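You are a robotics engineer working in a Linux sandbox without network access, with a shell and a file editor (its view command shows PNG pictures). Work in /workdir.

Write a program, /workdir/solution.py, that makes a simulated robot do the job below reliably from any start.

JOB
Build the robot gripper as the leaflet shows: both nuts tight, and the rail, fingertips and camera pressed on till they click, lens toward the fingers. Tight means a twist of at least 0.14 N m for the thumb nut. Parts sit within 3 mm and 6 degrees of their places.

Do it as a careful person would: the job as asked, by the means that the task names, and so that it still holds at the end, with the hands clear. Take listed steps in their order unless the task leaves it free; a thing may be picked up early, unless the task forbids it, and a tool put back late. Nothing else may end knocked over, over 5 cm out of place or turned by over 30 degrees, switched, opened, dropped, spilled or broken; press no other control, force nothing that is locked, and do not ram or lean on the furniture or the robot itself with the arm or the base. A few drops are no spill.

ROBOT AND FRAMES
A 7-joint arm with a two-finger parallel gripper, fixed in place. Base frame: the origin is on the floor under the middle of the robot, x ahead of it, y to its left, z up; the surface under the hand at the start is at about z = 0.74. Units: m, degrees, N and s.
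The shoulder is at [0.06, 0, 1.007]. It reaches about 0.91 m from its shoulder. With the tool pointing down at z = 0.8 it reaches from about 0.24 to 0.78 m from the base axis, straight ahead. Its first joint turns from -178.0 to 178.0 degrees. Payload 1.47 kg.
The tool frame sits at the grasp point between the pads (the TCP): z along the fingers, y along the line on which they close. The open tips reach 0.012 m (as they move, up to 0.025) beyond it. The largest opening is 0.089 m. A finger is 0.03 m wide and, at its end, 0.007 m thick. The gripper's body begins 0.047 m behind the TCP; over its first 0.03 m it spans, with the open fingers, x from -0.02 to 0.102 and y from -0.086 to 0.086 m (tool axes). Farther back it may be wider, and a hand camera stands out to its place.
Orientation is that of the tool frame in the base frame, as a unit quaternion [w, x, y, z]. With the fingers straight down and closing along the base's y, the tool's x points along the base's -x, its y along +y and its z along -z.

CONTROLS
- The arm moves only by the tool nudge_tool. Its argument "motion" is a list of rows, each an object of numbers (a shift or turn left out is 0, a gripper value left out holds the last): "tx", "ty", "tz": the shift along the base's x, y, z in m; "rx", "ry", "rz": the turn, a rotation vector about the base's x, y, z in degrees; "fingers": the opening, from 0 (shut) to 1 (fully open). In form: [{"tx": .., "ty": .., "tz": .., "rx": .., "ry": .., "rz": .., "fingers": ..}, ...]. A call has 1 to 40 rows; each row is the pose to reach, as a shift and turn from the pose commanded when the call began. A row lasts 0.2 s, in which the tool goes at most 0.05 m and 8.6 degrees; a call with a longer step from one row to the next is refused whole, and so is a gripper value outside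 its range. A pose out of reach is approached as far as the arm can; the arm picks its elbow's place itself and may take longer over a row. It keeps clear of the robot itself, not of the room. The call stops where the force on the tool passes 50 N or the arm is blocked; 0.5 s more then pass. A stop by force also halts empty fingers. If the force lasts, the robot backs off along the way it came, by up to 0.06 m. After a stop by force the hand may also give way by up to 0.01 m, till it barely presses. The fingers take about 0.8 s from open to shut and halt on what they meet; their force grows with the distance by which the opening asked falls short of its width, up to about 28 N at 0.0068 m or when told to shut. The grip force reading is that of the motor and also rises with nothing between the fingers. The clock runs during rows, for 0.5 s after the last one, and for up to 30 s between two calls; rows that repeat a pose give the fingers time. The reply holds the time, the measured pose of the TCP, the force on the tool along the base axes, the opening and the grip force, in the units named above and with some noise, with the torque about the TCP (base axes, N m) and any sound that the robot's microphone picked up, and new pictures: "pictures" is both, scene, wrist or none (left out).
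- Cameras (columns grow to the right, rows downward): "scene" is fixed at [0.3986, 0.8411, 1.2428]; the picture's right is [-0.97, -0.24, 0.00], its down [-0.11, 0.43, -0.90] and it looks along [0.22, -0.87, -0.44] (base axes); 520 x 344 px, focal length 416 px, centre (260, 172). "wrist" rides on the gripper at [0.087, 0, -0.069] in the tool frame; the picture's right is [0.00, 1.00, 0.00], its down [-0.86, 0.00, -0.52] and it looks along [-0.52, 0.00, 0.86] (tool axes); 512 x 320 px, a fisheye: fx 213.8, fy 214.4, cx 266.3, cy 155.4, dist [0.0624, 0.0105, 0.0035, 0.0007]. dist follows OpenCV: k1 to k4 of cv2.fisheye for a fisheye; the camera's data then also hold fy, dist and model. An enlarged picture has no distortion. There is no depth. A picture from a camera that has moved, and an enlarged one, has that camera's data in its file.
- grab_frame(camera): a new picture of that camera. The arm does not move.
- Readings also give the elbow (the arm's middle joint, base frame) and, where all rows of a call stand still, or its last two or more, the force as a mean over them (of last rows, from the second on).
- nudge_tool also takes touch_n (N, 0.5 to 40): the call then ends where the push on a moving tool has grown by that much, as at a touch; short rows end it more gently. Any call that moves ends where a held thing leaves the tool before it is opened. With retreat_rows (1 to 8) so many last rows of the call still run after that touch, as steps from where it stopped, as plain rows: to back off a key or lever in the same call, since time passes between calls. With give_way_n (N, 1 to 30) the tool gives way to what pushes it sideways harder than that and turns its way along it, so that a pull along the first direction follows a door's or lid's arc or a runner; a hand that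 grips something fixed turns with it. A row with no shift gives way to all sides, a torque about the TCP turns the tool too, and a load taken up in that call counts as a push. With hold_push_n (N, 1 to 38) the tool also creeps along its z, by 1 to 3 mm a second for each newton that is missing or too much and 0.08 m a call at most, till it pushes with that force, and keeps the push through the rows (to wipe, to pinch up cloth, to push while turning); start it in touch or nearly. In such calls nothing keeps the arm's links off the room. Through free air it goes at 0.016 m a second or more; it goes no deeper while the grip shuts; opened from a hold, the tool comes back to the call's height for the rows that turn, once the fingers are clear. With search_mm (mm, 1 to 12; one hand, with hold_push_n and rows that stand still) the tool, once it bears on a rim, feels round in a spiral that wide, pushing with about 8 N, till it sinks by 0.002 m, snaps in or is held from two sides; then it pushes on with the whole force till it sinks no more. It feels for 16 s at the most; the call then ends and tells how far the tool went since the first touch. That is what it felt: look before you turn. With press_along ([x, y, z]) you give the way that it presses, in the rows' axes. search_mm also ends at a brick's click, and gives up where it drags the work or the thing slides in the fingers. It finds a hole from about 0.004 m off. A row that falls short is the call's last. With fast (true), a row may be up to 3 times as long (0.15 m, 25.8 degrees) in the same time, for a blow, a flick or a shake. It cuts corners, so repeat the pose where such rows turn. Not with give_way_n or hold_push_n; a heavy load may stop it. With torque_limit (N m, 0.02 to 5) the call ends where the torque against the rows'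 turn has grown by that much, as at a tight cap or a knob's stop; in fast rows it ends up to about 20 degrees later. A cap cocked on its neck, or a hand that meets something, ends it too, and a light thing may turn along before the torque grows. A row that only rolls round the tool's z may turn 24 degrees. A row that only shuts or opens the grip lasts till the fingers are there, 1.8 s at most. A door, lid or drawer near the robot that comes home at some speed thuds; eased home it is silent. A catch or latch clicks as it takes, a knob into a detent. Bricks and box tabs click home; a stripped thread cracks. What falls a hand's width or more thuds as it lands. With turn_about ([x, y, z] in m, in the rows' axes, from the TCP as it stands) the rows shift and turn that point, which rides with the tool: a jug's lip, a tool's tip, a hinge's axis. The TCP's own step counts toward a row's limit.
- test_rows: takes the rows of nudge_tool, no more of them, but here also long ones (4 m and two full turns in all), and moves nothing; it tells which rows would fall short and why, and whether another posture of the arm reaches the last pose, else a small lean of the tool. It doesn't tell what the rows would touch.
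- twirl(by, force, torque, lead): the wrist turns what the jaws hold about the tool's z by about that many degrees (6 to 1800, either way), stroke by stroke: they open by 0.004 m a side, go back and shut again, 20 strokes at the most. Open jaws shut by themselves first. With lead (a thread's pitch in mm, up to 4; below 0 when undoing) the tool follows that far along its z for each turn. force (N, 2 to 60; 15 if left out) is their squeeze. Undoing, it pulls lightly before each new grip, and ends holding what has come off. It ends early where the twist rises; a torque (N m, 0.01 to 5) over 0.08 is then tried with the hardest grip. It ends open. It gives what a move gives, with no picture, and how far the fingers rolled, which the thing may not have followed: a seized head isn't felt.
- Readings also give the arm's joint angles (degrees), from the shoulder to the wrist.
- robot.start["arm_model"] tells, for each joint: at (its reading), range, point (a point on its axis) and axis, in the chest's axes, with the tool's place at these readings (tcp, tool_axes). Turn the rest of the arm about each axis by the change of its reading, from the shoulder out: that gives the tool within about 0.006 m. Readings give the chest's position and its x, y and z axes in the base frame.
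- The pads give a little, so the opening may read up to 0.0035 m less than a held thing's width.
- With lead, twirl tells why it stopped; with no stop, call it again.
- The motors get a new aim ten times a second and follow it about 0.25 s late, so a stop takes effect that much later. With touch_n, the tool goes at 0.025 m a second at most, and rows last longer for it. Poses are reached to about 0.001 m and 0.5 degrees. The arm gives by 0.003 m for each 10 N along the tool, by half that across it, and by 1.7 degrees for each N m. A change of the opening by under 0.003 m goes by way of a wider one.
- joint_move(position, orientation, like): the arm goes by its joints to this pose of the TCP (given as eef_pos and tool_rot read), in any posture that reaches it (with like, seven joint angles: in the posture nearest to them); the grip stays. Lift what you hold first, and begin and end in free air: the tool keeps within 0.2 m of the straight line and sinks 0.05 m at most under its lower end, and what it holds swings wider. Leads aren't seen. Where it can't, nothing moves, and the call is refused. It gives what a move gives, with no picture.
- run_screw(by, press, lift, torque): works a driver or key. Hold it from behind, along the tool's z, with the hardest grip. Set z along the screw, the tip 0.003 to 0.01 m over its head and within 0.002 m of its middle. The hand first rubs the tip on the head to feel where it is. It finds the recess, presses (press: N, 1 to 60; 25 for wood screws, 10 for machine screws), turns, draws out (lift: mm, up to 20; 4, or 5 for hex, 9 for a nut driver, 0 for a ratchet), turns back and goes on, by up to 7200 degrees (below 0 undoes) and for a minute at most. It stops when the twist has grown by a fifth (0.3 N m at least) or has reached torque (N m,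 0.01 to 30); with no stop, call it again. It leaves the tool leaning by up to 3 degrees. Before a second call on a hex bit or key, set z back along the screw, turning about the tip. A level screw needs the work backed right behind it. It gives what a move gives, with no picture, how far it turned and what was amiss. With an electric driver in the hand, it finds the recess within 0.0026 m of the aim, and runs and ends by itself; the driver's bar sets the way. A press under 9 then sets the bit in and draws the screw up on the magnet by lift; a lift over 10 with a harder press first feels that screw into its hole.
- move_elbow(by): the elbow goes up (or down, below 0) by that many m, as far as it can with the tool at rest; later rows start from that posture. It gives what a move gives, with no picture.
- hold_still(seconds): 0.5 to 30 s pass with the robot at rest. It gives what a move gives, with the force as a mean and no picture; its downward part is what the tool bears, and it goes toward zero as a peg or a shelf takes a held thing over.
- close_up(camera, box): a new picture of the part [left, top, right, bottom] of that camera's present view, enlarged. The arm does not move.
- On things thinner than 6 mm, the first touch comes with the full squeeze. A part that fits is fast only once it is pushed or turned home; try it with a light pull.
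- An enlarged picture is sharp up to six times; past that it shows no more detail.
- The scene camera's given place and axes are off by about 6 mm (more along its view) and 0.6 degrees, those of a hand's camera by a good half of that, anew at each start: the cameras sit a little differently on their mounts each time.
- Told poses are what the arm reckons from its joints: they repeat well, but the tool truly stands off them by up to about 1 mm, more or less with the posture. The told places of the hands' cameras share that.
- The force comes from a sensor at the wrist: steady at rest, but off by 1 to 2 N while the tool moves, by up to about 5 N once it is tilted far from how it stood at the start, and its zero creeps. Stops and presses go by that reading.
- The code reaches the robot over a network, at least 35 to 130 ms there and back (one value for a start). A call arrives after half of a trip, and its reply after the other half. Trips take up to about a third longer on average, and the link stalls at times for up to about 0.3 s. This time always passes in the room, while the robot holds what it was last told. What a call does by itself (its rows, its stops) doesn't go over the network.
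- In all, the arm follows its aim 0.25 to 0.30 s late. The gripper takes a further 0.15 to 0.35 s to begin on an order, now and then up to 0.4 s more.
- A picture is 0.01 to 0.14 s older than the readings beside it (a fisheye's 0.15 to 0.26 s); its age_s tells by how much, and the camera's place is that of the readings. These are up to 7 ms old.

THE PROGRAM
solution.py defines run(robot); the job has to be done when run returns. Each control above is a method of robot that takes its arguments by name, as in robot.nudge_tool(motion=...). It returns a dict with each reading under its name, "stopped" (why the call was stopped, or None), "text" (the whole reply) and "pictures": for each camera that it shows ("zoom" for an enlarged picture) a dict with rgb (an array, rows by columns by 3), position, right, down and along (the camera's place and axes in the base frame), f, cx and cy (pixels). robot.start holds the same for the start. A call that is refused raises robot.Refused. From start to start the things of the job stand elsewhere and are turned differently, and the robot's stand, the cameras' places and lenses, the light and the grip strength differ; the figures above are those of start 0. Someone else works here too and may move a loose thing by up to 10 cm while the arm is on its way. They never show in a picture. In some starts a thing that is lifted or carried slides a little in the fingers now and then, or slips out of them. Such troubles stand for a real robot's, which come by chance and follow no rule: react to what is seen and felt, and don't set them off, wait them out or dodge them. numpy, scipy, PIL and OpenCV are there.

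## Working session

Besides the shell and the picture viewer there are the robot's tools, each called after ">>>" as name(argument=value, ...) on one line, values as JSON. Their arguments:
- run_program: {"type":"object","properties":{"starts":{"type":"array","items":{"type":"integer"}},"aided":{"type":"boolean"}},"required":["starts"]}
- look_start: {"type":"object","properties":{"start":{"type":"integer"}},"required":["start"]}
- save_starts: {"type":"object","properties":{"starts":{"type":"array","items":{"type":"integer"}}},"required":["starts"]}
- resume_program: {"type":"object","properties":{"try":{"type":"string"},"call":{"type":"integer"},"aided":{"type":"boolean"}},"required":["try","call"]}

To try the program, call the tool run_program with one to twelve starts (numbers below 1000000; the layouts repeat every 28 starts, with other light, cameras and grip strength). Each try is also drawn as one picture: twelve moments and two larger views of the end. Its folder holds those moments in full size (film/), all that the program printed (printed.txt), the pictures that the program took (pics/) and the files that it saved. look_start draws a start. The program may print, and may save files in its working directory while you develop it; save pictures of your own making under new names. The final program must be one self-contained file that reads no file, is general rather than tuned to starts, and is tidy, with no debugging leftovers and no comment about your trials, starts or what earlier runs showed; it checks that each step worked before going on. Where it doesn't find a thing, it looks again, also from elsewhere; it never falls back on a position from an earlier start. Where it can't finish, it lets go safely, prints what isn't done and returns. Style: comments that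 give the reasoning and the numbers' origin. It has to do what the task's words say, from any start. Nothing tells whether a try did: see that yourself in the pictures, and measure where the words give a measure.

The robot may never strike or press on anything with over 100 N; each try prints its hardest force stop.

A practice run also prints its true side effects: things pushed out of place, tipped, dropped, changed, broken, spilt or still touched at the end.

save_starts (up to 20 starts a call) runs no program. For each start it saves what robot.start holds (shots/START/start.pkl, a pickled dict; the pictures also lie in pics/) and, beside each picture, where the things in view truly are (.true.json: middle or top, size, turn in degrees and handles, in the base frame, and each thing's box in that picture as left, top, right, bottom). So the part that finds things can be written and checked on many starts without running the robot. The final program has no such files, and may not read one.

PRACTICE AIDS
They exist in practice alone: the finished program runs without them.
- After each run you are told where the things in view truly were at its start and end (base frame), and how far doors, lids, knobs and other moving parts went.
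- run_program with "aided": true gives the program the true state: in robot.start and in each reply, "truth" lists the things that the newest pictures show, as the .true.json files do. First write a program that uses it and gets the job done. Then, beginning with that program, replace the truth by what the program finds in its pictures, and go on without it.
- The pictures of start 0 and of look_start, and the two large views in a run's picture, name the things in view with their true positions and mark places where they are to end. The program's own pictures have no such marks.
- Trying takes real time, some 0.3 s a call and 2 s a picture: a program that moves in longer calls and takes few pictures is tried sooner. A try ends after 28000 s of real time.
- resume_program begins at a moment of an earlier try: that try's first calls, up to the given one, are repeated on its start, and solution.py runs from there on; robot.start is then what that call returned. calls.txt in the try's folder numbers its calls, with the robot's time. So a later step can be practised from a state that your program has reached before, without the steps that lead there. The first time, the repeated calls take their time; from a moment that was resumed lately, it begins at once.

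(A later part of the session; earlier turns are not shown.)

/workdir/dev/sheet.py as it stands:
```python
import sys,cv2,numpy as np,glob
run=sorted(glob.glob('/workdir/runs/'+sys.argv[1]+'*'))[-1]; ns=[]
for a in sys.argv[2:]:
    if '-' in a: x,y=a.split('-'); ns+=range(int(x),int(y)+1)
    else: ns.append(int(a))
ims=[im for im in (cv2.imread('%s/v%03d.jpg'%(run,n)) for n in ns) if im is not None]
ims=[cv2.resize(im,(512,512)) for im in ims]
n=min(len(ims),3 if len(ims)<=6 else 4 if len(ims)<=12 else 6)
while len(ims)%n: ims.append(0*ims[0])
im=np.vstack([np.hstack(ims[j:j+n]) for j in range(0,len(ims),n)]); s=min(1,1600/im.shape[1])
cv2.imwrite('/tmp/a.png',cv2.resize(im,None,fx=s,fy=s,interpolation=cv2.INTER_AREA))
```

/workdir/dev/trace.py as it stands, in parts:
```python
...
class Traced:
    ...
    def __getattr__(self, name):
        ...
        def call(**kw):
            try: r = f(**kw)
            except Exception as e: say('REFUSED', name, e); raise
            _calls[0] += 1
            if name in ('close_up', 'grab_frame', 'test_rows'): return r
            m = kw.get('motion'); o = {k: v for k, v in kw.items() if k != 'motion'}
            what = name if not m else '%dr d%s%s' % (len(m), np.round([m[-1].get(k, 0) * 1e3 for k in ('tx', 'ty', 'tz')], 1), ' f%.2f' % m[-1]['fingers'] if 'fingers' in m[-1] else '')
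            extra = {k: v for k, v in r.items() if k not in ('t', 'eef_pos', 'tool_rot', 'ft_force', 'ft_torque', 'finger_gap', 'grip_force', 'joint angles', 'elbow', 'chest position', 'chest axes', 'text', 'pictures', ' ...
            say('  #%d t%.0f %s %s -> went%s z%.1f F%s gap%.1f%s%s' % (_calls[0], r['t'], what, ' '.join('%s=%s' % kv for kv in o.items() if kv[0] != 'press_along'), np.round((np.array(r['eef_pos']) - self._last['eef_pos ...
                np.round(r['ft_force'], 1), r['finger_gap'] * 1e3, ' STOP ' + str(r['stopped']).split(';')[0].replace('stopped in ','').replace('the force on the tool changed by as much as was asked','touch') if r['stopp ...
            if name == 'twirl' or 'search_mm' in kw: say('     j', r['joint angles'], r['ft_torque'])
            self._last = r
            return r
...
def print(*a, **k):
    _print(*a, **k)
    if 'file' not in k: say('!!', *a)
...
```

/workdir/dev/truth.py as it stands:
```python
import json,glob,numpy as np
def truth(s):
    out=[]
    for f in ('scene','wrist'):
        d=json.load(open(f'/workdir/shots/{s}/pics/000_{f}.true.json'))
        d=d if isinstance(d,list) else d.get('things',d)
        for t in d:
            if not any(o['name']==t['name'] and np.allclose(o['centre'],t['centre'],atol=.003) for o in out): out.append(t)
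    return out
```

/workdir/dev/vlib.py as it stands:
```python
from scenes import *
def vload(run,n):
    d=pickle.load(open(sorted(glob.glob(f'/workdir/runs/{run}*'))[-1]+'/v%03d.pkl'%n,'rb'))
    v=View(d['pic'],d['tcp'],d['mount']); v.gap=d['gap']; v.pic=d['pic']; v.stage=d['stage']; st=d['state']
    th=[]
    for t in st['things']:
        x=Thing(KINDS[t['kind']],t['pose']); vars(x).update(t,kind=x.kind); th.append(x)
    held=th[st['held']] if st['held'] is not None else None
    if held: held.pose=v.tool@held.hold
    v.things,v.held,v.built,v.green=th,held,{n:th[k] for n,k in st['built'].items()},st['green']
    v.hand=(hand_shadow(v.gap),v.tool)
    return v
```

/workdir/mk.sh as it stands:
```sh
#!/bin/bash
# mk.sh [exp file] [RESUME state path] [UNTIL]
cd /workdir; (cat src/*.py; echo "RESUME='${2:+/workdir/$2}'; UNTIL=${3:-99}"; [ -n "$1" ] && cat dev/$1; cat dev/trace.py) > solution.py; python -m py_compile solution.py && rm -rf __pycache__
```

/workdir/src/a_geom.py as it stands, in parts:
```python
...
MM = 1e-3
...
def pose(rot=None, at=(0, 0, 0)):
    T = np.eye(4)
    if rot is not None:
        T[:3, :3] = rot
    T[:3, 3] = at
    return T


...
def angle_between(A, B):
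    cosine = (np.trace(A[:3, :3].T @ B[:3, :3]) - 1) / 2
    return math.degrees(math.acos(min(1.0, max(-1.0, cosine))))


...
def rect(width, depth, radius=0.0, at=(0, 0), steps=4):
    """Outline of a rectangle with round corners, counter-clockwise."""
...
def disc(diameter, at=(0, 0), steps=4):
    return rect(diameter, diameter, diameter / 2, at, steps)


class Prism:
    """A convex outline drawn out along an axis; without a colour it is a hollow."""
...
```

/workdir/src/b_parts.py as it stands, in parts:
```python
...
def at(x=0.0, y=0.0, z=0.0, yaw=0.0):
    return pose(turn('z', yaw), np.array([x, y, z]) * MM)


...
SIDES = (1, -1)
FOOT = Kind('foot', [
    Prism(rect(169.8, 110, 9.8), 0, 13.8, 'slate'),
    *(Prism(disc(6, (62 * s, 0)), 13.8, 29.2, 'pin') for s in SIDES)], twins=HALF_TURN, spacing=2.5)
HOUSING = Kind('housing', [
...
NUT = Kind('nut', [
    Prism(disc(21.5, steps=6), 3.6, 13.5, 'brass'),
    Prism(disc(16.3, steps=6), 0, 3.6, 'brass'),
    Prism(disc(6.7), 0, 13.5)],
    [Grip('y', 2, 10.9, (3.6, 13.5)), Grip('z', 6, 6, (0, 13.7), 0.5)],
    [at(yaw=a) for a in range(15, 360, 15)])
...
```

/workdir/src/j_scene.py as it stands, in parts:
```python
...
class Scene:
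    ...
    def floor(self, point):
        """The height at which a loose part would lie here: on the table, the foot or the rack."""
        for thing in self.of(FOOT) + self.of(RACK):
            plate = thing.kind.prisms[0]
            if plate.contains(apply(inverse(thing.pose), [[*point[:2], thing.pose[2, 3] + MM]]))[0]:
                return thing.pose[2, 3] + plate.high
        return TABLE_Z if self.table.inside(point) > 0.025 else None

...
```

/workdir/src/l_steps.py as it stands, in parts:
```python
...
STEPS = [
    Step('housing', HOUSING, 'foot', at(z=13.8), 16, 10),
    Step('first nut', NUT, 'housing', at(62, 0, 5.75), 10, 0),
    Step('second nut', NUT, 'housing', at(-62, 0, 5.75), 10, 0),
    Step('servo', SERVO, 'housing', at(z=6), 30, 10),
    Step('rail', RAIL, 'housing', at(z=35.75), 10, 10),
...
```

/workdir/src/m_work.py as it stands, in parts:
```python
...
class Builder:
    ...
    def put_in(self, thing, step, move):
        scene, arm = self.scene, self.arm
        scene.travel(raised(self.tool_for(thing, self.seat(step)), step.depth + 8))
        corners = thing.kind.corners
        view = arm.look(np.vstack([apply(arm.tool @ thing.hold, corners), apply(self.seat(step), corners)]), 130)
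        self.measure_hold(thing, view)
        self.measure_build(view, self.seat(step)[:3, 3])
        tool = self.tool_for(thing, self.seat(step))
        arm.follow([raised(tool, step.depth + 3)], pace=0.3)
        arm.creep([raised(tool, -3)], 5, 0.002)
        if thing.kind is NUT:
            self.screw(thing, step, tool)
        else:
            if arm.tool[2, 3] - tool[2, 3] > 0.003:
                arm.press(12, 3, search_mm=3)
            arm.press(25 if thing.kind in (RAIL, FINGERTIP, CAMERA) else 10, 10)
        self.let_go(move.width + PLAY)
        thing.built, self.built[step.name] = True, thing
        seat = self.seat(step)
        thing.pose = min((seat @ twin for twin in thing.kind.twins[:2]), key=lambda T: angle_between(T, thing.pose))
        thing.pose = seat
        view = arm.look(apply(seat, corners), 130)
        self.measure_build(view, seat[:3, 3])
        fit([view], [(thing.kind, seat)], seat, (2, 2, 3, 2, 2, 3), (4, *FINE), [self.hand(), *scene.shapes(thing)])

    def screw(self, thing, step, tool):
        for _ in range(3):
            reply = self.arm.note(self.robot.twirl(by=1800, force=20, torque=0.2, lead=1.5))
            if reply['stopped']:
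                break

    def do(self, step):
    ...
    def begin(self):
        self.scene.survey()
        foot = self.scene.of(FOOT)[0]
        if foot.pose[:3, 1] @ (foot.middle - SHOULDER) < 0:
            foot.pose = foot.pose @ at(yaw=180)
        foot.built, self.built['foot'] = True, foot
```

View /tmp/a.png

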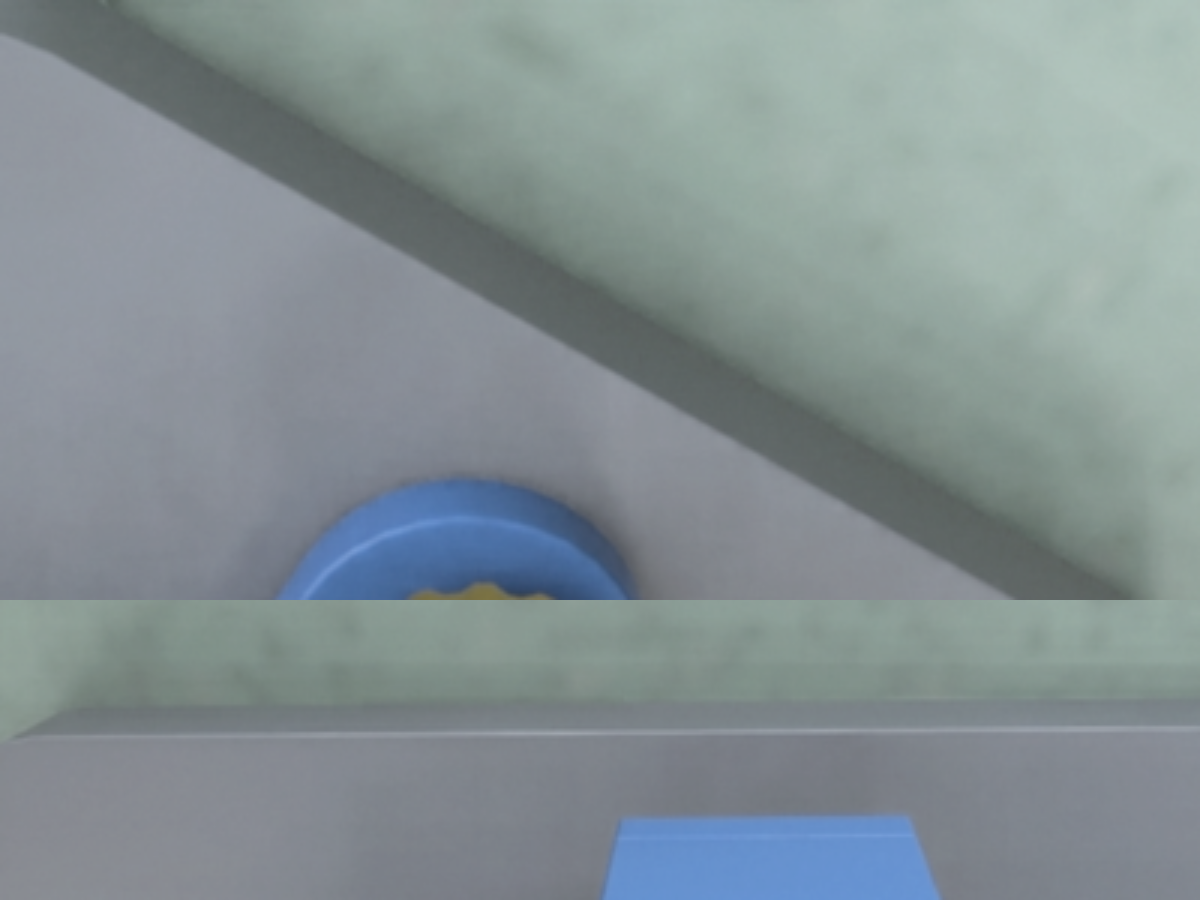

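```bash
cd /workdir/dev; python - <<'EOF'
from truth import truth
seen=set()
for s in (2,13):
  for t in truth(s):
    if t['name'] not in seen: seen.add(t['name']); print({k:v for k,v in t.items() if k not in('box',)})
EOF
```

```text
{'name': 'mounting foot', 'centre': [0.606, 0.104, 0.755], 'size': [0.17, 0.11, 0.03], 'yaw': -92.0, 'tilt': 0, 'foot_top_z': [0.74, 0.77]}
{'name': 'palm housing', 'centre': [0.551, 0.345, 0.758], 'size': [0.15, 0.078, 0.036], 'yaw': -86.0, 'tilt': 0, 'foot_top_z': [0.74, 0.776]}
{'name': 'servo motor', 'centre': [0.708, 0.244, 0.767], 'size': [0.028, 0.034, 0.054], 'yaw': -69.0, 'tilt': 0, 'foot_top_z': [0.74, 0.793]}
{'name': 'servo crank', 'centre': [0.628, 0.454, 0.75], 'size': [0.018, 0.054, 0.021], 'yaw': 82.0, 'tilt': 0, 'foot_top_z': [0.74, 0.761]}
{'name': 'finger slider', 'centre': [0.58, -0.079, 0.754], 'size': [0.048, 0.03, 0.028], 'yaw': 102.0, 'tilt': 0, 'foot_top_z': [0.74, 0.768]}
{'name': 'drive link', 'centre': [0.723, 0.175, 0.744], 'size': [0.059, 0.013, 0.008], 'yaw': 177.0, 'tilt': 0, 'foot_top_z': [0.74, 0.748]}
{'name': 'gripper finger', 'centre': [0.466, 0.143, 0.75], 'size': [0.033, 0.02, 0.084], 'yaw': 2.0, 'tilt': 90, 'foot_top_z': [0.74, 0.76]}
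{'name': 'camera post', 'centre': [0.738, -0.121, 0.791], 'size': [0.016, 0.026, 0.094], 'yaw': -91.0, 'tilt': 0, 'foot_top_z': [0.744, 0.838]}
{'name': 'thumb nut', 'centre': [0.491, 0.225, 0.747], 'size': [0.022, 0.022, 0.014], 'yaw': 154.0, 'tilt': 0, 'foot_top_z': [0.74, 0.754]}
{'name': 'slide rail', 'centre': [0.792, 0.343, 0.748], 'size': [0.184, 0.047, 0.016], 'yaw': -173.0, 'tilt': 0, 'foot_top_z': [0.74, 0.756]}
{'name': 'rubber fingertip', 'centre': [0.463, -0.185, 0.756], 'size': [0.018, 0.024, 0.032], 'yaw': 175.0, 'tilt': 0, 'foot_top_z': [0.74, 0.772]}
{'name': 'wrist camera', 'centre': [0.451, -0.357, 0.755], 'size': [0.042, 0.03, 0.03], 'yaw': 5.0, 'tilt': 0, 'foot_top_z': [0.74, 0.77]}
```

```bash
cd /workdir; python - <<'EOF'
p='src/b_parts.py'; s=open(p).read()
s=s.replace('''    Prism(rect(169.8, 110, 9.8), 0, 13.8, 'slate'),
    *(Prism(disc(6, (62 * s, 0)), 13.8, 29.2, 'pin') for s in SIDES)]''','''    Prism(rect(169.8, 110, 9.8), 2, 15.9, 'slate'),
    Prism(rect(140, 80), 0, 2, 'slate'),
    *(Prism(disc(6, (62 * s, 0)), 15.9, 31, 'pin') for s in SIDES)]''')
open(p,'w').write(s)
p='src/j_scene.py'; s=open(p).read()
s=s.replace("thing.pose[2, 3] + MM]]","thing.pose[2, 3] + 5 * MM]]")
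open(p,'w').write(s)
p='src/l_steps.py'; s=open(p).read()
s=s.replace("at(z=13.8), 16","at(z=15.9), 16")
open(p,'w').write(s)
p='src/m_work.py'; s=open(p).read()
s=s.replace("lead=1.5","lead=1.25")
s=s.replace('''        thing.pose = min((seat @ twin for twin in thing.kind.twins[:2]), key=lambda T: angle_between(T, thing.pose))
''','')
open(p,'w').write(s)
p='dev/trace.py'; s=open(p).read()
s=s.replace("not k.startswith('joints allow')","not k.startswith(('joints allow', 'stopped in'))")
open(p,'w').write(s)
EOF
cat > dev/exp3.py <<'EOF'


def run(robot):
    b = Builder(robot); b.begin()
    for step in STEPS[:UNTIL]:
        if step.name not in b.built and step.kind is not NUT: b.do(step)
EOF
./mk.sh exp3.py
```

```text
(no output)
```

>>> run_program(starts=[8,0])

```text
start 8: the program ran to its end; ended at 499 s after 221 calls; force stops 0; side effects: none; picture: runs/015_start8/film.png
truly, at the start (base frame, m): mounting foot middle [0.575, 0.105, 0.755], turned -90.0 degrees; palm housing middle [0.553, 0.403, 0.758], turned 79.0 degrees; servo motor middle [0.518, 0.269, 0.767], turned 5.0 degrees; servo crank middle [0.646, 0.292, 0.75], turned -138.0 degrees; finger slider middle [0.701, -0.306, 0.754], turned -158.0 degrees; drive link middle [0.543, -0.196, 0.744], turned -12.0 degrees; gripper finger middle [0.68, 0.062, 0.75], turned 150.0 degrees; finger slider middle [0.469, -0.163, 0.754], turned 170.0 degrees; drive link middle [0.424, -0.03, 0.744], turned -53.0 degrees; gripper finger middle [0.416, 0.062, 0.75], turned -38.0 degrees; camera post middle [0.732, -0.174, 0.791], turned -90.0 degrees; thumb nut middle [0.625, -0.038, 0.747], turned 99.0 degrees; thumb nut middle [0.749, 0.048, 0.747], turned -104.0 degrees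; slide rail middle [0.749, 0.313, 0.748], turned -87.0 degrees; rubber fingertip middle [0.726, 0.172, 0.756], turned -105.0 degrees; rubber fingertip middle [0.539, -0.028, 0.756], turned 162.0 degrees
truly, at the end (base frame, m): mounting foot middle [0.575, 0.105, 0.755], turned -90.0 degrees; palm housing middle [0.59, 0.106, 0.774], turned -90.0 degrees; servo crank middle [0.575, 0.106, 0.813], turned -89.0 degrees; finger slider middle [0.575, 0.167, 0.816], turned 91.0 degrees; drive link middle [0.589, 0.084, 0.816], turned 77.0 degrees; gripper finger middle [0.575, 0.172, 0.854], turned 91.0 degrees; finger slider middle [0.576, 0.045, 0.816], turned -89.0 degrees; drive link middle [0.562, 0.129, 0.816], turned 78.0 degrees; gripper finger middle [0.576, 0.042, 0.854], turned -89.0 degrees; camera post middle [0.627, 0.106, 0.809], turned -90.0 degrees; thumb nut middle [0.625, -0.038, 0.747], turned 99.0 degrees; thumb nut middle [0.749, 0.048, 0.747], turned -104.0 degrees; slide rail middle [0.575, 0.106, 0.8], turned -89.0 degrees; rubber fingertip middle [0.576, 0.051, 0.894], turned -91.0 degrees; rubber fingertip middle [0.785, 0.197, 0.752], turned -144.0 degrees; wrist camera middle [0.633, 0.106, 0.859], turned -90.0 degrees

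start 0: the program ran to its end; ended at 524 s after 220 calls; force stops 0; side effects: none; picture: runs/015_start0/film.png
truly, at the start (base frame, m): mounting foot middle [0.646, 0.016, 0.755], turned 0.0 degrees; palm housing middle [0.336, 0.1, 0.758], turned 27.0 degrees; servo motor middle [0.467, 0.319, 0.767], turned -43.0 degrees; servo crank middle [0.861, 0.309, 0.75], turned 68.0 degrees; finger slider middle [0.506, -0.119, 0.754], turned -147.0 degrees; drive link middle [0.405, -0.04, 0.744], turned -173.0 degrees; gripper finger middle [0.463, -0.214, 0.75], turned 6.0 degrees; finger slider middle [0.595, -0.236, 0.754], turned -161.0 degrees; drive link middle [0.646, -0.155, 0.744], turned 18.0 degrees; gripper finger middle [0.552, -0.368, 0.75], turned 140.0 degrees; camera post middle [0.733, -0.236, 0.791], turned -95.0 degrees; thumb nut middle [0.567, -0.083, 0.747], turned -2.0 degrees; thumb nut middle [0.452, 0.045, 0.747], turned -164.0 degrees; slide rail middle [0.665, 0.202, 0.748], turned -51.0 degrees; rubber fingertip middle [0.627, -0.37, 0.756], turned 49.0 degrees; rubber fingertip middle [0.719, -0.384, 0.756], turned -53.0 degrees
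truly, at the end (base frame, m): mounting foot middle [0.646, 0.016, 0.755], turned 0.0 degrees; palm housing middle [0.646, 0.031, 0.774], turned 0.0 degrees; servo motor middle [0.646, 0.015, 0.789], turned 0.0 degrees; servo crank middle [0.714, 0.104, 0.749], turned 10.0 degrees; finger slider middle [0.647, 0.164, 0.754], turned -78.0 degrees; drive link middle [0.665, 0.088, 0.754], turned -79.0 degrees; gripper finger middle [0.576, -0.002, 0.775], turned 147.0 degrees; finger slider middle [0.52, 0.018, 0.754], turned 179.0 degrees; gripper finger middle [0.766, 0.074, 0.75], turned 17.0 degrees; camera post middle [0.608, 0.115, 0.748], turned 21.0 degrees; thumb nut middle [0.567, -0.083, 0.747], turned -2.0 degrees; thumb nut middle [0.452, 0.045, 0.747], turned -164.0 degrees; slide rail middle [0.679, 0.047, 0.798], turned 0.0 degrees; rubber fingertip middle [0.708, 0.138, 0.752], turned -10.0 degrees; rubber fingertip middle [0.584, 0.032, 0.773], turned 73.0 degrees; wrist camera middle [0.652, 0.123, 0.761], turned 13.0 degrees
first slider: the fingers met something at the slider
first slider: the fingers met something at the slider
first slider: the fingers met something at the slider
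first slider: the fingers met something at the slider
first slider: the fingers met something at the slider
second finger: the finger is not where it was
```

```bash
cd /workdir; cat > dev/tr.sh <<'EOF'
#!/bin/bash
# tr.sh RUN 'from' 'to' : compact trace
sed -n "/== $2/,/== ${3:-zzzz}/p" /workdir/runs/$1*/trace.txt | sed -E 's/ spread\[[^]]*\]//; s/ +/ /g; s/\[ /[/g; s/ \]/]/g; s/-0\. /0 /g; s/([0-9])\. /\1 /g; s/([0-9])\.\]/\1]/g' | cut -c1-${W:-220}
EOF
chmod +x dev/tr.sh; dev/tr.sh 015_start8 servo | grep -v 'f0\.[0-9]* *->.*F\[-\?0[^ ]* -\?0[^ ]* -\?0[^ ]*\] gap[0-9.]*$' | grep -v 'F\[-\?0[^ ]* -\?0[^ ]* -\?[01][^ ]*\] gap[0-9.]*$'
```

```text
== servo (call 28)
 take servo cost0.4 w28 lean0 tcp[0 0 56.57]
 fit v13 servo: share 1.00 n180 d[0 -0.55 0.8] r[-0.04 0 -0.5]
 put_in servo servo cost0.4 w28 lean0 tcp[0 0 56.57]
 fit v14 servo: share 1.00 n117 d[-0.26 0.1 -0.04] r[-0.3 -0.08 0.34]
 fit v14 build: share 0.99 n216 d[-0.14 0.57 -0.28] r[0.02 0.22 0.01]
 #36 t83 19r d[-0.7 -0.2 -36.1] touch_n=5 -> went[-0.3 0 -3.8] z848.0 F[-1 -0.5 0] gap28.1 STOP row 5: touch
 #37 t87 3r d[0 0 0] hold_push_n=12 search_mm=3 -> went[-0.6 -0.6 -29] z819.0 F[-0.4 -0.1 0.8] gap28.1 STOP row 3: it sank and bears again, or is held from two sides {'the tool went since the first touch': [-0.0006, -0.0
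 j [11.2, 21.9, 0.2, 114.3, 0.2, 43.7, 10.9] [0.02, 0.0, 0.02]
 #38 t89 10r d[0 0 0] hold_push_n=10 -> went[0.4 0.1 -0.1] z818.9 F[-5.3 -0.9 9.7] gap28.1
 fit v15 build: share 0.98 n371 d[0.05 -0.3 0.02] r[-0.1 -0.08 -0.15]
 fit v15 servo: share 1.00 n124 d[0.03 0.04 0.22] r[0.06 0.16 -0.04]
== rail (call 41)
 take rail cost9.0 w47 lean15 tcp[72.46 0 29.22]
 fit v16 rail: share 0.86 n255 d[-0.29 -0.89 -0.16] r[0 0.01 0.49]
 set_down rail cost9.0 w47 lean15 tcp[72.46 0 29.22]
 #46 t109 12r d[-329.8 53.8 12.3] -> went[-330.6 53.9 12.3] z781.2 F[0.2 -0.2 -2.3] gap46.8
 fit v17 rail: share 0.86 n224 d[-0.16 -0.14 -0.18] r[-0.04 -0.03 -0.14]
 #48 t110 3r d[1 0 -8.2] touch_n=5 -> went[1.5 -0.5 -8.2] z773.0 F[-0.5 0.3 -2.4] gap46.8
 #49 t112 7r d[-0.5 0.5 -7] touch_n=2.5 -> went[-0.3 0.7 -3.9] z769.1 F[-0.5 -0.3 -1.9] gap46.8 STOP row 7: touch
 take rail cost-0.6 w47 lean0 tcp[0 0 24.73]
 fit v18 rail: share 0.90 n335 d[-0.02 0.15 -0.37] r[-0.01 0.01 0.16]
 put_in rail rail cost-0.6 w47 lean0 tcp[0 0 24.73]
 #56 t125 12r d[96.5 -234.9 70] -> went[96.6 -235.7 70.7] z834.3 F[-0.3 0 -2.2] gap46.8
 fit v19 rail: share 0.95 n321 d[0.03 0.15 0.24] r[0.14 -0.18 0.08]
 fit v19 build: share 0.86 n240 d[-0.04 -0.09 0.1] r[-0.01 0.24 0.12]
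 #58 t126 2r d[-0.2 0.6 -5.4] -> went[-0.5 1.5 -5.7] z828.6 F[-0.5 -0.2 -2.4] gap46.8
 #59 t128 8r d[0.3 -0.9 -15.7] touch_n=5 -> went[0.2 -0.2 -2.1] z826.5 F[-0.6 0.3 -2] gap46.8 STOP row 4: touch
 #60 t135 3r d[0 0 0] hold_push_n=12 search_mm=3 -> went[-0.6 -1.8 -10.8] z815.7 F[-0.7 0.7 -2.2] gap46.8 STOP row 3: it sank and bears again, or is held from two sides {'the tool went since the first touch': [-0.0015, -
 j [0.2, 22.5, 11.7, 114.7, -5.9, 43.4, -74.9] [-0.01, -0.08, -0.01]
 #61 t137 10r d[0 0 0] hold_push_n=25 -> went[0.8 0.6 -1.5] z814.2 F[-13.5 -2.3 22.4] gap46.8
 fit v20 build: share 0.85 n525 d[-0.24 -0.8 -0.11] r[0.01 0.02 0.16]
 fit v20 rail: share 0.94 n314 d[0.86 -0.27 -0.17] r[-0.13 0.02 0.16]
== crank (call 64)
 take crank cost0.4 w18 lean0 tcp[0 0 26.7]
 fit v21 crank: share 0.93 n176 d[0.22 -0.47 1.17] r[0.01 0 0.03]
 put_in crank crank cost0.4 w18 lean0 tcp[0 0 26.7]
 fit v22 crank: share 0.95 n127 d[0.65 0.12 -0.56] r[-0.03 0.71 -0.01]
 fit v22 build: share 0.97 n202 d[0.39 0.43 0.64] r[-0.03 -0.21 -0.04]
 #72 t159 10r d[0.2 0.6 -19.3] touch_n=5 -> went[1.2 0.6 -15] z829.6 F[-0.4 0.2 0.4] gap17.6 STOP row 10: touch
 #73 t162 10r d[0 0 0] hold_push_n=10 -> went[0.4 -0.1 -0.3] z829.3 F[-4.5 -0.2 10.2] gap17.6
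 fit v23 build: share 0.96 n476 d[-0.12 0.02 0.1] r[-0.09 -0.02 -0.12]
 fit v23 crank: share 0.95 n167 d[-0.26 0.86 1.18] r[0.66 0.06 -0.13]
== first slider (call 76)
 take slider cost0.5 w30 lean0 tcp[10 0 38.57]
 fit v24 slider: share 0.93 n229 d[-0.22 -0.59 0.02] r[0 0.01 -0.07]
 put_in slider first slider cost0.5 w30 lean0 tcp[10 0 38.57]
 fit v25 slider: share 0.98 n178 d[0.37 0.15 -0.32] r[0.2 -0.02 0.18]
 fit v25 build: share 0.99 n102 d[-0.06 -0.65 -2.08] r[0.52 0.51 -0.61]
 #84 t186 6r d[0.2 0.2 -11.4] touch_n=5 -> went[0.1 0.1 -0.8] z846.0 F[-0.7 0.3 0.8] gap30.1 STOP row 4: touch
 #85 t188 3r d[0 0 0] hold_push_n=12 search_mm=3 -> went[0 0.1 -5.7] z840.3 F[-1.1 0.4 1.2] gap30.1 STOP row 3: it sank and bears again, or is held from two sides {'the tool went since the first touch': [-0.0002, 0.0001,
 j [2.4, 18.2, 1.4, 115.7, -0.7, 46.1, -85.7] [-0.05, -0.07, 0.01]
 #86 t191 10r d[0 0 0] hold_push_n=10 -> went[0.6 0 -0.3] z840.0 F[-6.3 -0.8 10.8] gap30.1
 fit v26 build: share 0.90 n360 d[0.22 -0.41 1.37] r[0.08 0.18 0.58]
 fit v26 slider: share 0.98 n241 d[0.32 0.46 1.88] r[0.47 -0.37 0.56]
== second slider (call 89)
 take slider cost1.2 w30 lean5 tcp[12.24 0 39.47]
 fit v27 slider: share 0.91 n226 d[-0.82 0.26 0.45] r[0 0 -0.09]
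 put_in slider second slider cost1.2 w30 lean5 tcp[12.24 0 39.47]
 fit v28 slider: share 0.95 n182 d[0.28 0.16 0.33] r[-0.03 0.71 0.39]
 fit v28 build: share 0.97 n101 d[-0.34 1.09 -1.93] r[-0.09 -0.5 0.18]
 #97 t210 7r d[0 -0.1 -12.8] touch_n=5 -> went[0.3 -0.2 -3.1] z847.2 F[-0.4 0.2 -0.3] gap30.1 STOP row 5: touch
 #98 t228 3r d[0 0 0] hold_push_n=12 search_mm=3 -> went[-3.7 -2.7 -5.7] z841.5 F[4.9 -0.3 7] gap30.1 {'the tool went since the first touch': [-0.0035, -0.0029, -0.0007]}
 j [49.6, 26.4, -32.8, 108.5, 13.2, 50.5, 99.3] [-0.11, -0.22, 0.01]
 #99 t231 10r d[0 0 0] hold_push_n=10 -> went[-0.1 0.1 -0.1] z841.4 F[3.9 -0.8 9] gap30.1
 fit v29 build: share 0.69 n264 d[-1.66 -0.86 -0.8] r[0.01 -0.18 0.4]
 fit v29 slider: share 0.91 n223 d[-2.15 1.63 0.91] r[-1.6 -0.09 -0.22]
== first link (call 102)
 take link cost1.1 w13 lean0 tcp[6 0 -19.14]
 fit v30 link: share 0.98 n124 d[-0.17 -0.43 0.53] r[0.01 0.01 -0.04]
 put_in link first link cost1.1 w13 lean0 tcp[6 0 -19.14]
 fit v31 link: share 0.99 n75 d[-0.33 0.09 0.19] r[-0.08 -0.41 0.09]
 fit v31 build: share 0.77 n292 d[0.02 0.67 2.29] r[-0.06 -0.1 -0.5]
 #110 t251 9r d[0.6 0.5 -16.3] touch_n=5 -> went[1 0.2 -12.5] z839.1 F[-0.7 0.7 0.8] gap12.8 STOP row 9: touch
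 #111 t254 10r d[0 0 0] hold_push_n=10 -> went[0.5 0.2 -0.4] z838.7 F[-5.2 0.1 10.7] gap12.8
 fit v32 build: share 0.75 n481 d[0.17 0.49 0.81] r[0.03 0.19 -0.32]
 fit v32 link: share 0.98 n113 d[-0.02 0.72 -0.02] r[1.15 -0.78 0.13]
== second link (call 114)
 take link cost1.1 w13 lean0 tcp[6 0 -19.14]
 fit v33 link: share 1.00 n126 d[0.67 -0.5 0.84] r[-0.01 -0.01 -0.14]
 put_in link second link cost1.1 w13 lean0 tcp[6 0 -19.14]
 fit v34 link: share 1.00 n58 d[-0.32 0.08 0.57] r[-0.1 -0.09 0.1]
 fit v34 build: share 0.66 n228 d[-0.57 -1.84 -1.48] r[-0.01 -0.06 1.61]
 #122 t274 9r d[-0.1 0.3 -16.5] touch_n=5 -> went[0.4 0.3 -1.2] z850.5 F[-0.3 0.5 0.6] gap12.8 STOP row 3: touch
 #123 t283 3r d[0 0 0] hold_push_n=12 search_mm=3 -> went[-1.6 3 -11.1] z839.4 F[-0.2 -0.2 0.9] gap12.8 STOP row 3: it sank and bears again, or is held from two sides {'the tool went since the first touch': [-0.0019, 0.0
 j [13.9, 18.5, 1.4, 115.6, -1.0, 45.5, -62.5] [-0.07, -0.03, 0.02]
 #124 t285 10r d[0 0 0] hold_push_n=10 -> went[1.1 0.1 0] z839.4 F[-4.1 -1.3 9.2] gap12.8
 fit v35 build: share 0.89 n517 d[-0.16 2.12 0.54] r[-0.2 -0.18 -1.06]
 fit v35 link: share 0.95 n105 d[1.91 0.6 0.67] r[0.61 -1.07 -0.36]
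== first finger (call 127)
 take finger cost11.4 w8 lean55 tcp[-13 19.23 91.5]
 fit v36 finger: share 0.86 n183 d[-0.26 -0.77 0.05] r[-0.03 0 -0.05]
 put_in finger first finger cost11.4 w8 lean55 tcp[-13 19.23 91.5]
 fit v37 finger: share 0.91 n116 d[1.06 -0.16 -0.98] r[-0.2 -1.68 -0.63]
 fit v37 build: share 0.89 n282 d[0.26 -0.36 0.75] r[0.14 -0.04 -0.51]
 #135 t309 13r d[-0.2 0.5 -24.2] touch_n=5 -> went[-0.4 1 -19.7] z904.8 F[0.1 0.4 0.7] gap7.9 STOP row 13: touch
 #136 t312 10r d[0 0 0] hold_push_n=10 -> went[0.3 0.3 -0.5] z904.3 F[-0.6 0.4 9.4] gap7.9
 fit v38 build: share 0.84 n434 d[-0.42 0.22 -0.32] r[-0.04 -0.04 -0.21]
 fit v38 finger: share 0.84 n149 d[-0.09 0.29 0.44] r[-0.53 -0.04 1.24]
== second finger (call 139)
 take finger cost20.1 w8 lean0 tcp[-13 17.97 86.5]
 fit v39 finger: share 0.88 n129 d[0.46 -0.39 0.08] r[0.01 0.01 0.11]
 set_down finger cost20.1 w8 lean0 tcp[-13 17.97 86.5]
 fit v40 finger: share 1.00 n45 d[-1.2 -0.22 0.83] r[0.09 -0.02 1.02]
 #147 t332 7r d[-0.2 1.1 -6.5] touch_n=2.5 -> went[-0.6 0.6 -4.4] z767.5 F[0.2 0.2 0.1] gap7.9 STOP row 7: touch
 take finger cost16.6 w8 lean40 tcp[-13 25.92 88.41]
 fit v41 finger: share 0.87 n170 d[-1.58 -0.22 -1.12] r[0.03 -0.06 0.48]
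 set_down finger cost16.6 w8 lean40 tcp[-13 25.92 88.41]
 fit v42 finger: share 0.92 n51 d[0.21 0.1 -0.9] r[0.02 0.01 -0.06]
 #157 t350 8r d[0.1 0.3 -7.5] touch_n=2.5 -> went[0.9 0.4 -4.6] z827.9 F[0.2 0.3 0.5] gap7.9 STOP row 8: touch
 take finger cost-1.6 w20 lean0 tcp[-5 0 69.19]
 fit v43 finger: share 0.92 n183 d[-0.74 -1.16 -0.49] r[-0.01 0.04 -0.36]
 put_in finger second finger cost-1.6 w20 lean0 tcp[-5 0 69.19]
 fit v44 finger: share 0.94 n133 d[-0.33 -0.03 0.15] r[0.39 0.3 -0.05]
 fit v44 build: share 0.87 n270 d[-1.71 -0.24 -1.46] r[-0.18 -0.06 0.56]
 #167 t369 12r d[0.3 -0.3 -23.7] touch_n=5 -> went[0.7 -0.4 -19.8] z881.6 F[-0.3 0.1 0.7] gap20.0 STOP row 12: touch
 #168 t371 10r d[0 0 0] hold_push_n=10 -> went[0.5 -0.1 -0.3] z881.3 F[-2.5 -0.1 9.3] gap20.0
 fit v45 build: share 0.81 n678 d[0.46 0.29 0.45] r[-0.05 0.32 -0.06]
 fit v45 finger: share 0.94 n157 d[-0.15 -0.67 0.74] r[0.17 0.72 0.12]
== first fingertip (call 171)
 take fingertip cost0.2 w18 lean0 tcp[0 0 40.7]
 fit v46 fingertip: share 1.00 n108 d[-0.07 -0.85 0.67] r[-0.01 0.03 0.56]
 put_in fingertip first fingertip cost0.2 w18 lean0 tcp[0 0 40.7]
 fit v47 fingertip: share 1.00 n49 d[-0.58 0.05 0.73] r[-0.23 0.8 0.46]
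 fit v47 build: share 0.77 n306 d[0.13 -0.18 1.27] r[0.14 -0.19 -0.52]
 #179 t395 12r d[-0.6 -0.8 -23.8] touch_n=5 -> went[-0.6 -0.7 -15.8] z924.2 F[-0.3 0.3 -0.3] gap17.6 STOP row 11: touch
 #180 t399 3r d[0 0 0] hold_push_n=12 search_mm=3 -> went[1 -1.4 -4.8] z919.4 F[-0.5 0.4 1] gap17.6 STOP row 3: it sank and bears again, or is held from two sides {'the tool went since the first touch': [-0.0003, -0.0017
 j [27.3, 13.5, -24.1, 109.3, 7.0, 59.1, -0.3] [-0.08, 0.05, 0.01]
 #181 t401 10r d[0 0 0] hold_push_n=25 -> went[3.9 -4.7 -7.2] z912.2 F[-5.2 -5.7 24] gap17.6 {'heard': 'pop'}
 fit v48 build: share 0.77 n463 d[1.32 0.74 -0.03] r[-0.5 -0.09 2.05]
 fit v48 fingertip: share 1.00 n108 d[-1.55 1.37 0.06] r[0.59 -1.38 -0.67]
== second fingertip (call 184)
 take fingertip cost1.1 w18 lean5 tcp[0 2.42 43.41]
 fit v49 fingertip: share 1.00 n108 d[0.05 -0.69 -0.55] r[0.01 0.01 0.04]
 #188 t416 1r d[0 0 0] f0.00 -> went[0.4 -0.1 0.7] z784.2 F[-0.3 0.2 2.4] gap17.6
 put_in fingertip second fingertip cost1.1 w18 lean5 tcp[0 2.42 43.41]
 fit v50 fingertip: share 1.00 n52 d[0.15 0.12 0.38] r[-0.21 0.82 0.46]
 fit v50 build: share 0.70 n268 d[0.19 -0.08 -1.43] r[0.21 -0.02 -0.68]
 #192 t423 12r d[0 0.4 -23.8] touch_n=5 -> went[0.6 -0.4 -0.8] z940.1 F[-0.3 0.2 1.3] gap17.6 STOP row 4: touch {'heard': 'snap'}
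 #193 t440 3r d[0 0 0] hold_push_n=12 search_mm=3 -> went[1.3 -0.2 -0.8] z939.3 F[-0.4 0.6 7.6] gap17.6 {'the tool went since the first touch': [0.0011, -0.0008, -0.0004]}
 j [30.8, 20.3, -16.5, 95.2, 7.6, 71.0, 11.4] [-0.07, 0.0, 0.02]
 #194 t443 10r d[0 0 0] hold_push_n=25 -> went[2.4 5.2 -4.9] z934.4 F[-2.2 5.5 23.6] gap17.6 {'heard': 'pop'}
 #195 t447 1r d[0 0 0] f0.30 -> went[0.4 1.2 5.1] z939.5 F[-0.2 0.4 0.1] gap26.8 {'heard': 'snap'}
 fit v51 build: share 0.74 n456 d[0.93 -0.21 0.96] r[0.04 -0.08 -0.02]
 fit v51 fingertip: share 0.52 n57 d[-2.18 0.93 0.48] r[0.44 5.39 0.15]
== post (call 197)
 take post cost0.6 w16 lean5 tcp[0 9.36 86.5]
 fit v52 post: share 0.71 n113 d[-0.53 0.2 0.29] r[0.01 0 -0.69]
 put_in post post cost0.6 w16 lean5 tcp[0 9.36 86.5]
 fit v53 post: share 0.95 n126 d[0.7 0.15 -0.76] r[-0.29 -0.24 0.09]
 fit v53 build: share 0.89 n433 d[-0.63 -0.8 0.18] r[0.1 -0.06 -0.79]
 #205 t467 13r d[0.1 0 -24.3] touch_n=5 -> went[0.8 -0.1 -21.3] z848.8 F[-0.3 0.4 0.8] gap16.0 STOP row 13: touch
 #206 t470 10r d[0 0 0] hold_push_n=10 -> went[0.7 -0.1 -0.2] z848.6 F[-3.2 0.3 10.6] gap16.0
 fit v54 build: share 0.88 n680 d[0.49 0.09 -0.31] r[0.22 0.21 -0.22]
 fit v54 post: share 0.56 n103 d[-0.09 5.72 -2.97] r[3.84 0.32 -0.19]
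== camera (call 209)
 take camera cost0.2 w42 lean0 tcp[0 0 33.92]
 fit v55 camera: share 0.97 n139 d[-0.12 -0.61 0.85] r[-0.03 -0.02 -0.06]
 put_in camera camera cost0.2 w42 lean0 tcp[0 0 33.92]
 fit v56 camera: share 0.93 n105 d[-1.09 0.16 1.15] r[-0.11 0.42 -0.23]
 fit v56 build: share 0.82 n329 d[-0.02 -0.29 -0.17] r[0.17 0.1 0.12]
 #217 t492 9r d[-0.3 -0.3 -17.3] touch_n=5 -> went[-0.4 -0.9 -15.6] z877.4 F[0 0.3 2.6] gap41.9 {'heard': 'snap'}
 #218 t495 10r d[0 0 0] hold_push_n=25 -> went[5.7 0.6 -3.1] z874.3 F[1.4 0.2 23.8] gap41.9
 fit v57 build: share 0.74 n388 d[0.23 0.32 0.69] r[-0.05 0.09 0.03]
 fit v57 camera: share 0.81 n114 d[-0.48 2.4 0.32] r[-2.17 0.02 -0.64]
```

```bash
cd /workdir; sed -i "s#STOP row#STOP r#" dev/tr.sh; sed -i "s#| cut -c1#| sed -E 's/it sank and bears again, or is held from two sides/SANK/; s/the tool went since the first touch/since/; s/hold_push_n/push/' | cut -c1#" dev/tr.sh; dev/tr.sh 015_start8 servo | grep 'search_mm' | cut -c1-200; echo; dev/tr.sh 015_start0 servo 'first link' | grep -v 'f0\.[0-9]* *->.*F\[-\?0[^ ]* -\?0[^ ]* -\?0[^ ]*\] gap[0-9.]*$' | grep -v '^ j' | head -60; python dev/sheet.py 015_start8 25 28 29 34 47 48 50 51
```

```text
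 #37 t87 3r d[0 0 0] push=12 search_mm=3 -> went[-0.6 -0.6 -29] z819.0 F[-0.4 -0.1 0.8] gap28.1 STOP row 3: SANK {'since': [-0.0006, -0.0006, -0.0289]}
 #60 t135 3r d[0 0 0] push=12 search_mm=3 -> went[-0.6 -1.8 -10.8] z815.7 F[-0.7 0.7 -2.2] gap46.8 STOP row 3: SANK {'since': [-0.0015, -0.0016, -0.0102], 'heard': 'snap'}
 #85 t188 3r d[0 0 0] push=12 search_mm=3 -> went[0 0.1 -5.7] z840.3 F[-1.1 0.4 1.2] gap30.1 STOP row 3: SANK {'since': [-0.0002, 0.0001, -0.0056]}
 #98 t228 3r d[0 0 0] push=12 search_mm=3 -> went[-3.7 -2.7 -5.7] z841.5 F[4.9 -0.3 7] gap30.1 {'since': [-0.0035, -0.0029, -0.0007]}
 #123 t283 3r d[0 0 0] push=12 search_mm=3 -> went[-1.6 3 -11.1] z839.4 F[-0.2 -0.2 0.9] gap12.8 STOP row 3: SANK {'since': [-0.0019, 0.0026, -0.0109]}
 #180 t399 3r d[0 0 0] push=12 search_mm=3 -> went[1 -1.4 -4.8] z919.4 F[-0.5 0.4 1] gap17.6 STOP row 3: SANK {'since': [-0.0003, -0.0017, -0.004], 'heard': 'snap'}
 #193 t440 3r d[0 0 0] push=12 search_mm=3 -> went[1.3 -0.2 -0.8] z939.3 F[-0.4 0.6 7.6] gap17.6 {'since': [0.0011, -0.0008, -0.0004]}

== servo (call 31)
 take servo cost0.6 w34 lean0 tcp[0 0 56.22]
 fit v14 servo: share 1.00 n181 d[-0.52 -0.82 -0.2] r[0.04 0 0.07]
 #34 t74 12r d[-0.5 -0.9 -55.2] touch_n=5 -> went[0 -1.1 -55.1] z796.2 F[-0.1 0.1 0.4] gap43.3
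 put_in servo servo cost0.6 w34 lean0 tcp[0 0 56.22]
 #36 t80 13r d[180.7 -302.3 60.2] -> went[180.4 -302.8 59.4] z855.9 F[-0.3 0.1 -0.5] gap33.9
 fit v15 servo: share 1.00 n123 d[-0.29 -0.03 -0.47] r[0.32 0.46 -0.01]
 fit v15 build: share 0.92 n222 d[0.07 0.02 -0.25] r[0.03 -0.04 -0.06]
 #38 t81 2r d[0.8 0.6 -5] -> went[0.9 0.9 -4.9] z851.0 F[-0.1 -0.1 -0.3] gap33.9
 #39 t86 19r d[-0.1 -0.3 -36.1] touch_n=5 -> went[-0.2 -0.3 -32.4] z818.6 F[-0.3 0.1 0.6] gap33.9 STOP row 19: touch
 #40 t88 10r d[0 0 0] push=10 -> went[0.1 -0.1 -0.1] z818.5 F[-5.2 -0.8 10.2] gap33.9
 #42 t92 3r d[0.1 0.4 35] -> went[0.1 1.2 29.5] z848.1 F[0 -0.1 -0.2] gap43.3
 fit v16 build: share 0.97 n456 d[-0.05 0.12 0.2] r[0.06 -0.02 -0]
 fit v16 servo: share 0.97 n117 d[0.01 0.1 0.29] r[0.09 -0.19 -0.05]
== rail (call 43)
 take rail cost0.4 w47 lean0 tcp[0 0 24.73]
 fit v17 rail: share 0.58 n214 d[-2.31 0.86 -0.34] r[0 0 -0.47]
 #46 t103 12r d[-2.7 1.5 -54.9] touch_n=5 -> went[-3.1 1.9 -55] z764.6 F[-0.2 -0.1 0.4] gap56.2
 put_in rail rail cost0.4 w47 lean0 tcp[0 0 24.73]
 #48 t108 12r d[-14.9 -190.4 69.8] -> went[-14.6 -190.6 69.3] z834.1 F[-0.2 0.2 -2.3] gap46.8
 fit v18 rail: share 0.63 n211 d[-0.56 0.04 -0] r[0.14 0.14 -0.13]
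 fit v18 build: share 0.87 n226 d[-0.01 0.14 -0.72] r[-0.02 0.05 -0.26]
 #50 t109 2r d[0.3 0.4 -5.3] -> went[0 0.9 -5.1] z829.0 F[-0.3 0 -2.3] gap46.8
 #51 t110 9r d[0.3 -0.5 -16.2] touch_n=5 -> went[0.3 -0.3 -1.8] z827.2 F[-0.3 -0.1 -2.1] gap46.8 STOP row 3: touch
 #52 t127 3r d[0 0 0] push=12 search_mm=3 -> went[4 3.1 0] z827.2 F[-1.7 2.8 6.3] gap46.8 {'since': [0.003, 0.0031, 0.0]}
 #53 t130 10r d[0 0 0] push=25 -> went[2.9 -1.6 -8.4] z818.8 F[-3.5 2 18.7] gap46.8
 #55 t133 3r d[-0.6 0 35] -> went[-4.2 -1.9 20.8] z840.1 F[-0.5 0 -0.2] gap56.2
 fit v19 build: share 0.52 n323 d[-0.11 -0.44 0.36] r[-0.06 0.05 0.32]
 fit v19 rail: share 0.38 n130 d[-0.21 -1.15 -1.21] r[-3.88 0.98 0.21]
== crank (call 56)
 take crank cost18.1 w18 lean50 tcp[0 -20.69 29.94]
 fit v20 crank: share 0.91 n182 d[-1.92 -0.25 1.11] r[0 -0.01 0.42]
 #59 t142 11r d[39.3 -9.3 -34.4] touch_n=5 -> went[39 -10.3 -34.8] z770.5 F[0.5 1.2 0.1] gap39.4
 #60 t143 1r d[0 0 0] f0.00 -> went[-0.1 0.2 -0.1] z770.4 F[0.6 1.2 -0.2] gap17.9
 set_down crank cost18.1 w18 lean50 tcp[0 -20.69 29.94]
 #61 t146 12r d[-281.2 -158.7 11] -> went[-280.8 -158.7 11.3] z781.7 F[0.7 0.7 -0.9] gap17.9
 fit v21 crank: share 0.80 n117 d[0.6 -0.27 1.79] r[0.29 1.96 -0.56]
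 #63 t148 4r d[-1.4 -0.4 -6.8] touch_n=5 -> went[-1.7 0.3 -6.7] z775.0 F[0.8 0.6 -0.6] gap17.9
 #64 t150 8r d[0.3 -0.7 -7.1] touch_n=2.5 -> went[0.5 -0.7 -4.6] z770.4 F[0.9 0.8 0.3] gap17.9 STOP row 8: touch
 #66 t152 3r d[-24.9 -7.6 23.4] -> went[-24.5 -7.7 23.9] z794.4 F[1 0.8 -0.8] gap26.9
 take crank cost-0.4 w18 lean0 tcp[0 0 26.7]
 fit v22 crank: share 0.95 n179 d[0.28 -0.09 0.04] r[0 0 0.05]
 #69 t158 12r d[1.6 0.1 -54.7] touch_n=5 -> went[2.2 0.2 -55.3] z766.3 F[-0.1 0 0.2] gap26.9
 put_in crank crank cost-0.4 w18 lean0 tcp[0 0 26.7]
 #71 t163 15r d[66.3 -143 82] -> went[66.3 -142.9 82.3] z848.7 F[-0.2 0 -0.3] gap17.5
 fit v23 crank: share 0.95 n127 d[-0.18 0 -0.24] r[-0.11 0.11 0.28]
 fit v23 build: share 0.50 n94 d[-0.24 1.18 1.83] r[0.21 0.01 -0.06]
 #73 t164 1r d[-0.2 1.2 -3.7] -> went[-0.4 0.8 -3.6] z845.1 F[-0.2 0 -0.1] gap17.5
 #74 t166 10r d[0.2 0.4 -19.1] touch_n=5 -> went[0.7 0.4 -6.2] z838.9 F[-0.2 -0.4 0.8] gap17.5 STOP row 6: touch
 #75 t183 3r d[0 0 0] push=12 search_mm=3 -> went[-0.5 -0.5 -0.1] z838.8 F[0.6 -2.2 7.2] gap17.5 {'since': [-0.0007, -0.0007, 0.0001]}
 #76 t186 10r d[0 0 0] push=10 -> went[-0.1 0.7 0] z838.8 F[-0.6 -1.3 10] gap17.5
 #78 t189 3r d[-0.6 -0.2 35] -> went[-1.6 0.8 28.4] z867.4 F[-0.3 0 -0.1] gap26.9
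 fit v24 build: share 0.54 n274 d[0.01 -0.37 -0.65] r[0.04 -0.09 0.03]
 fit v24 crank: share 0.62 n112 d[-0.09 3.35 4.93] r[3.18 0.04 -0.25]
== first slider (call 79)
 take slider cost1.1 w28 lean0 tcp[10 0 42.67]
 fit v25 slider: share 0.96 n243 d[-0.6 -0.62 0.36] r[0 0 0.04]
 #82 t205 11r d[-0.1 0.2 -54.1] touch_n=5 -> went[0.4 1.3 -50.8] z785.8 F[0.2 0.2 0.8] gap36.7 STOP row 11: touch
!! first slider: the fingers met something at the slider
 take slider cost1.1 w28 lean0 tcp[10 0 42.67]
```

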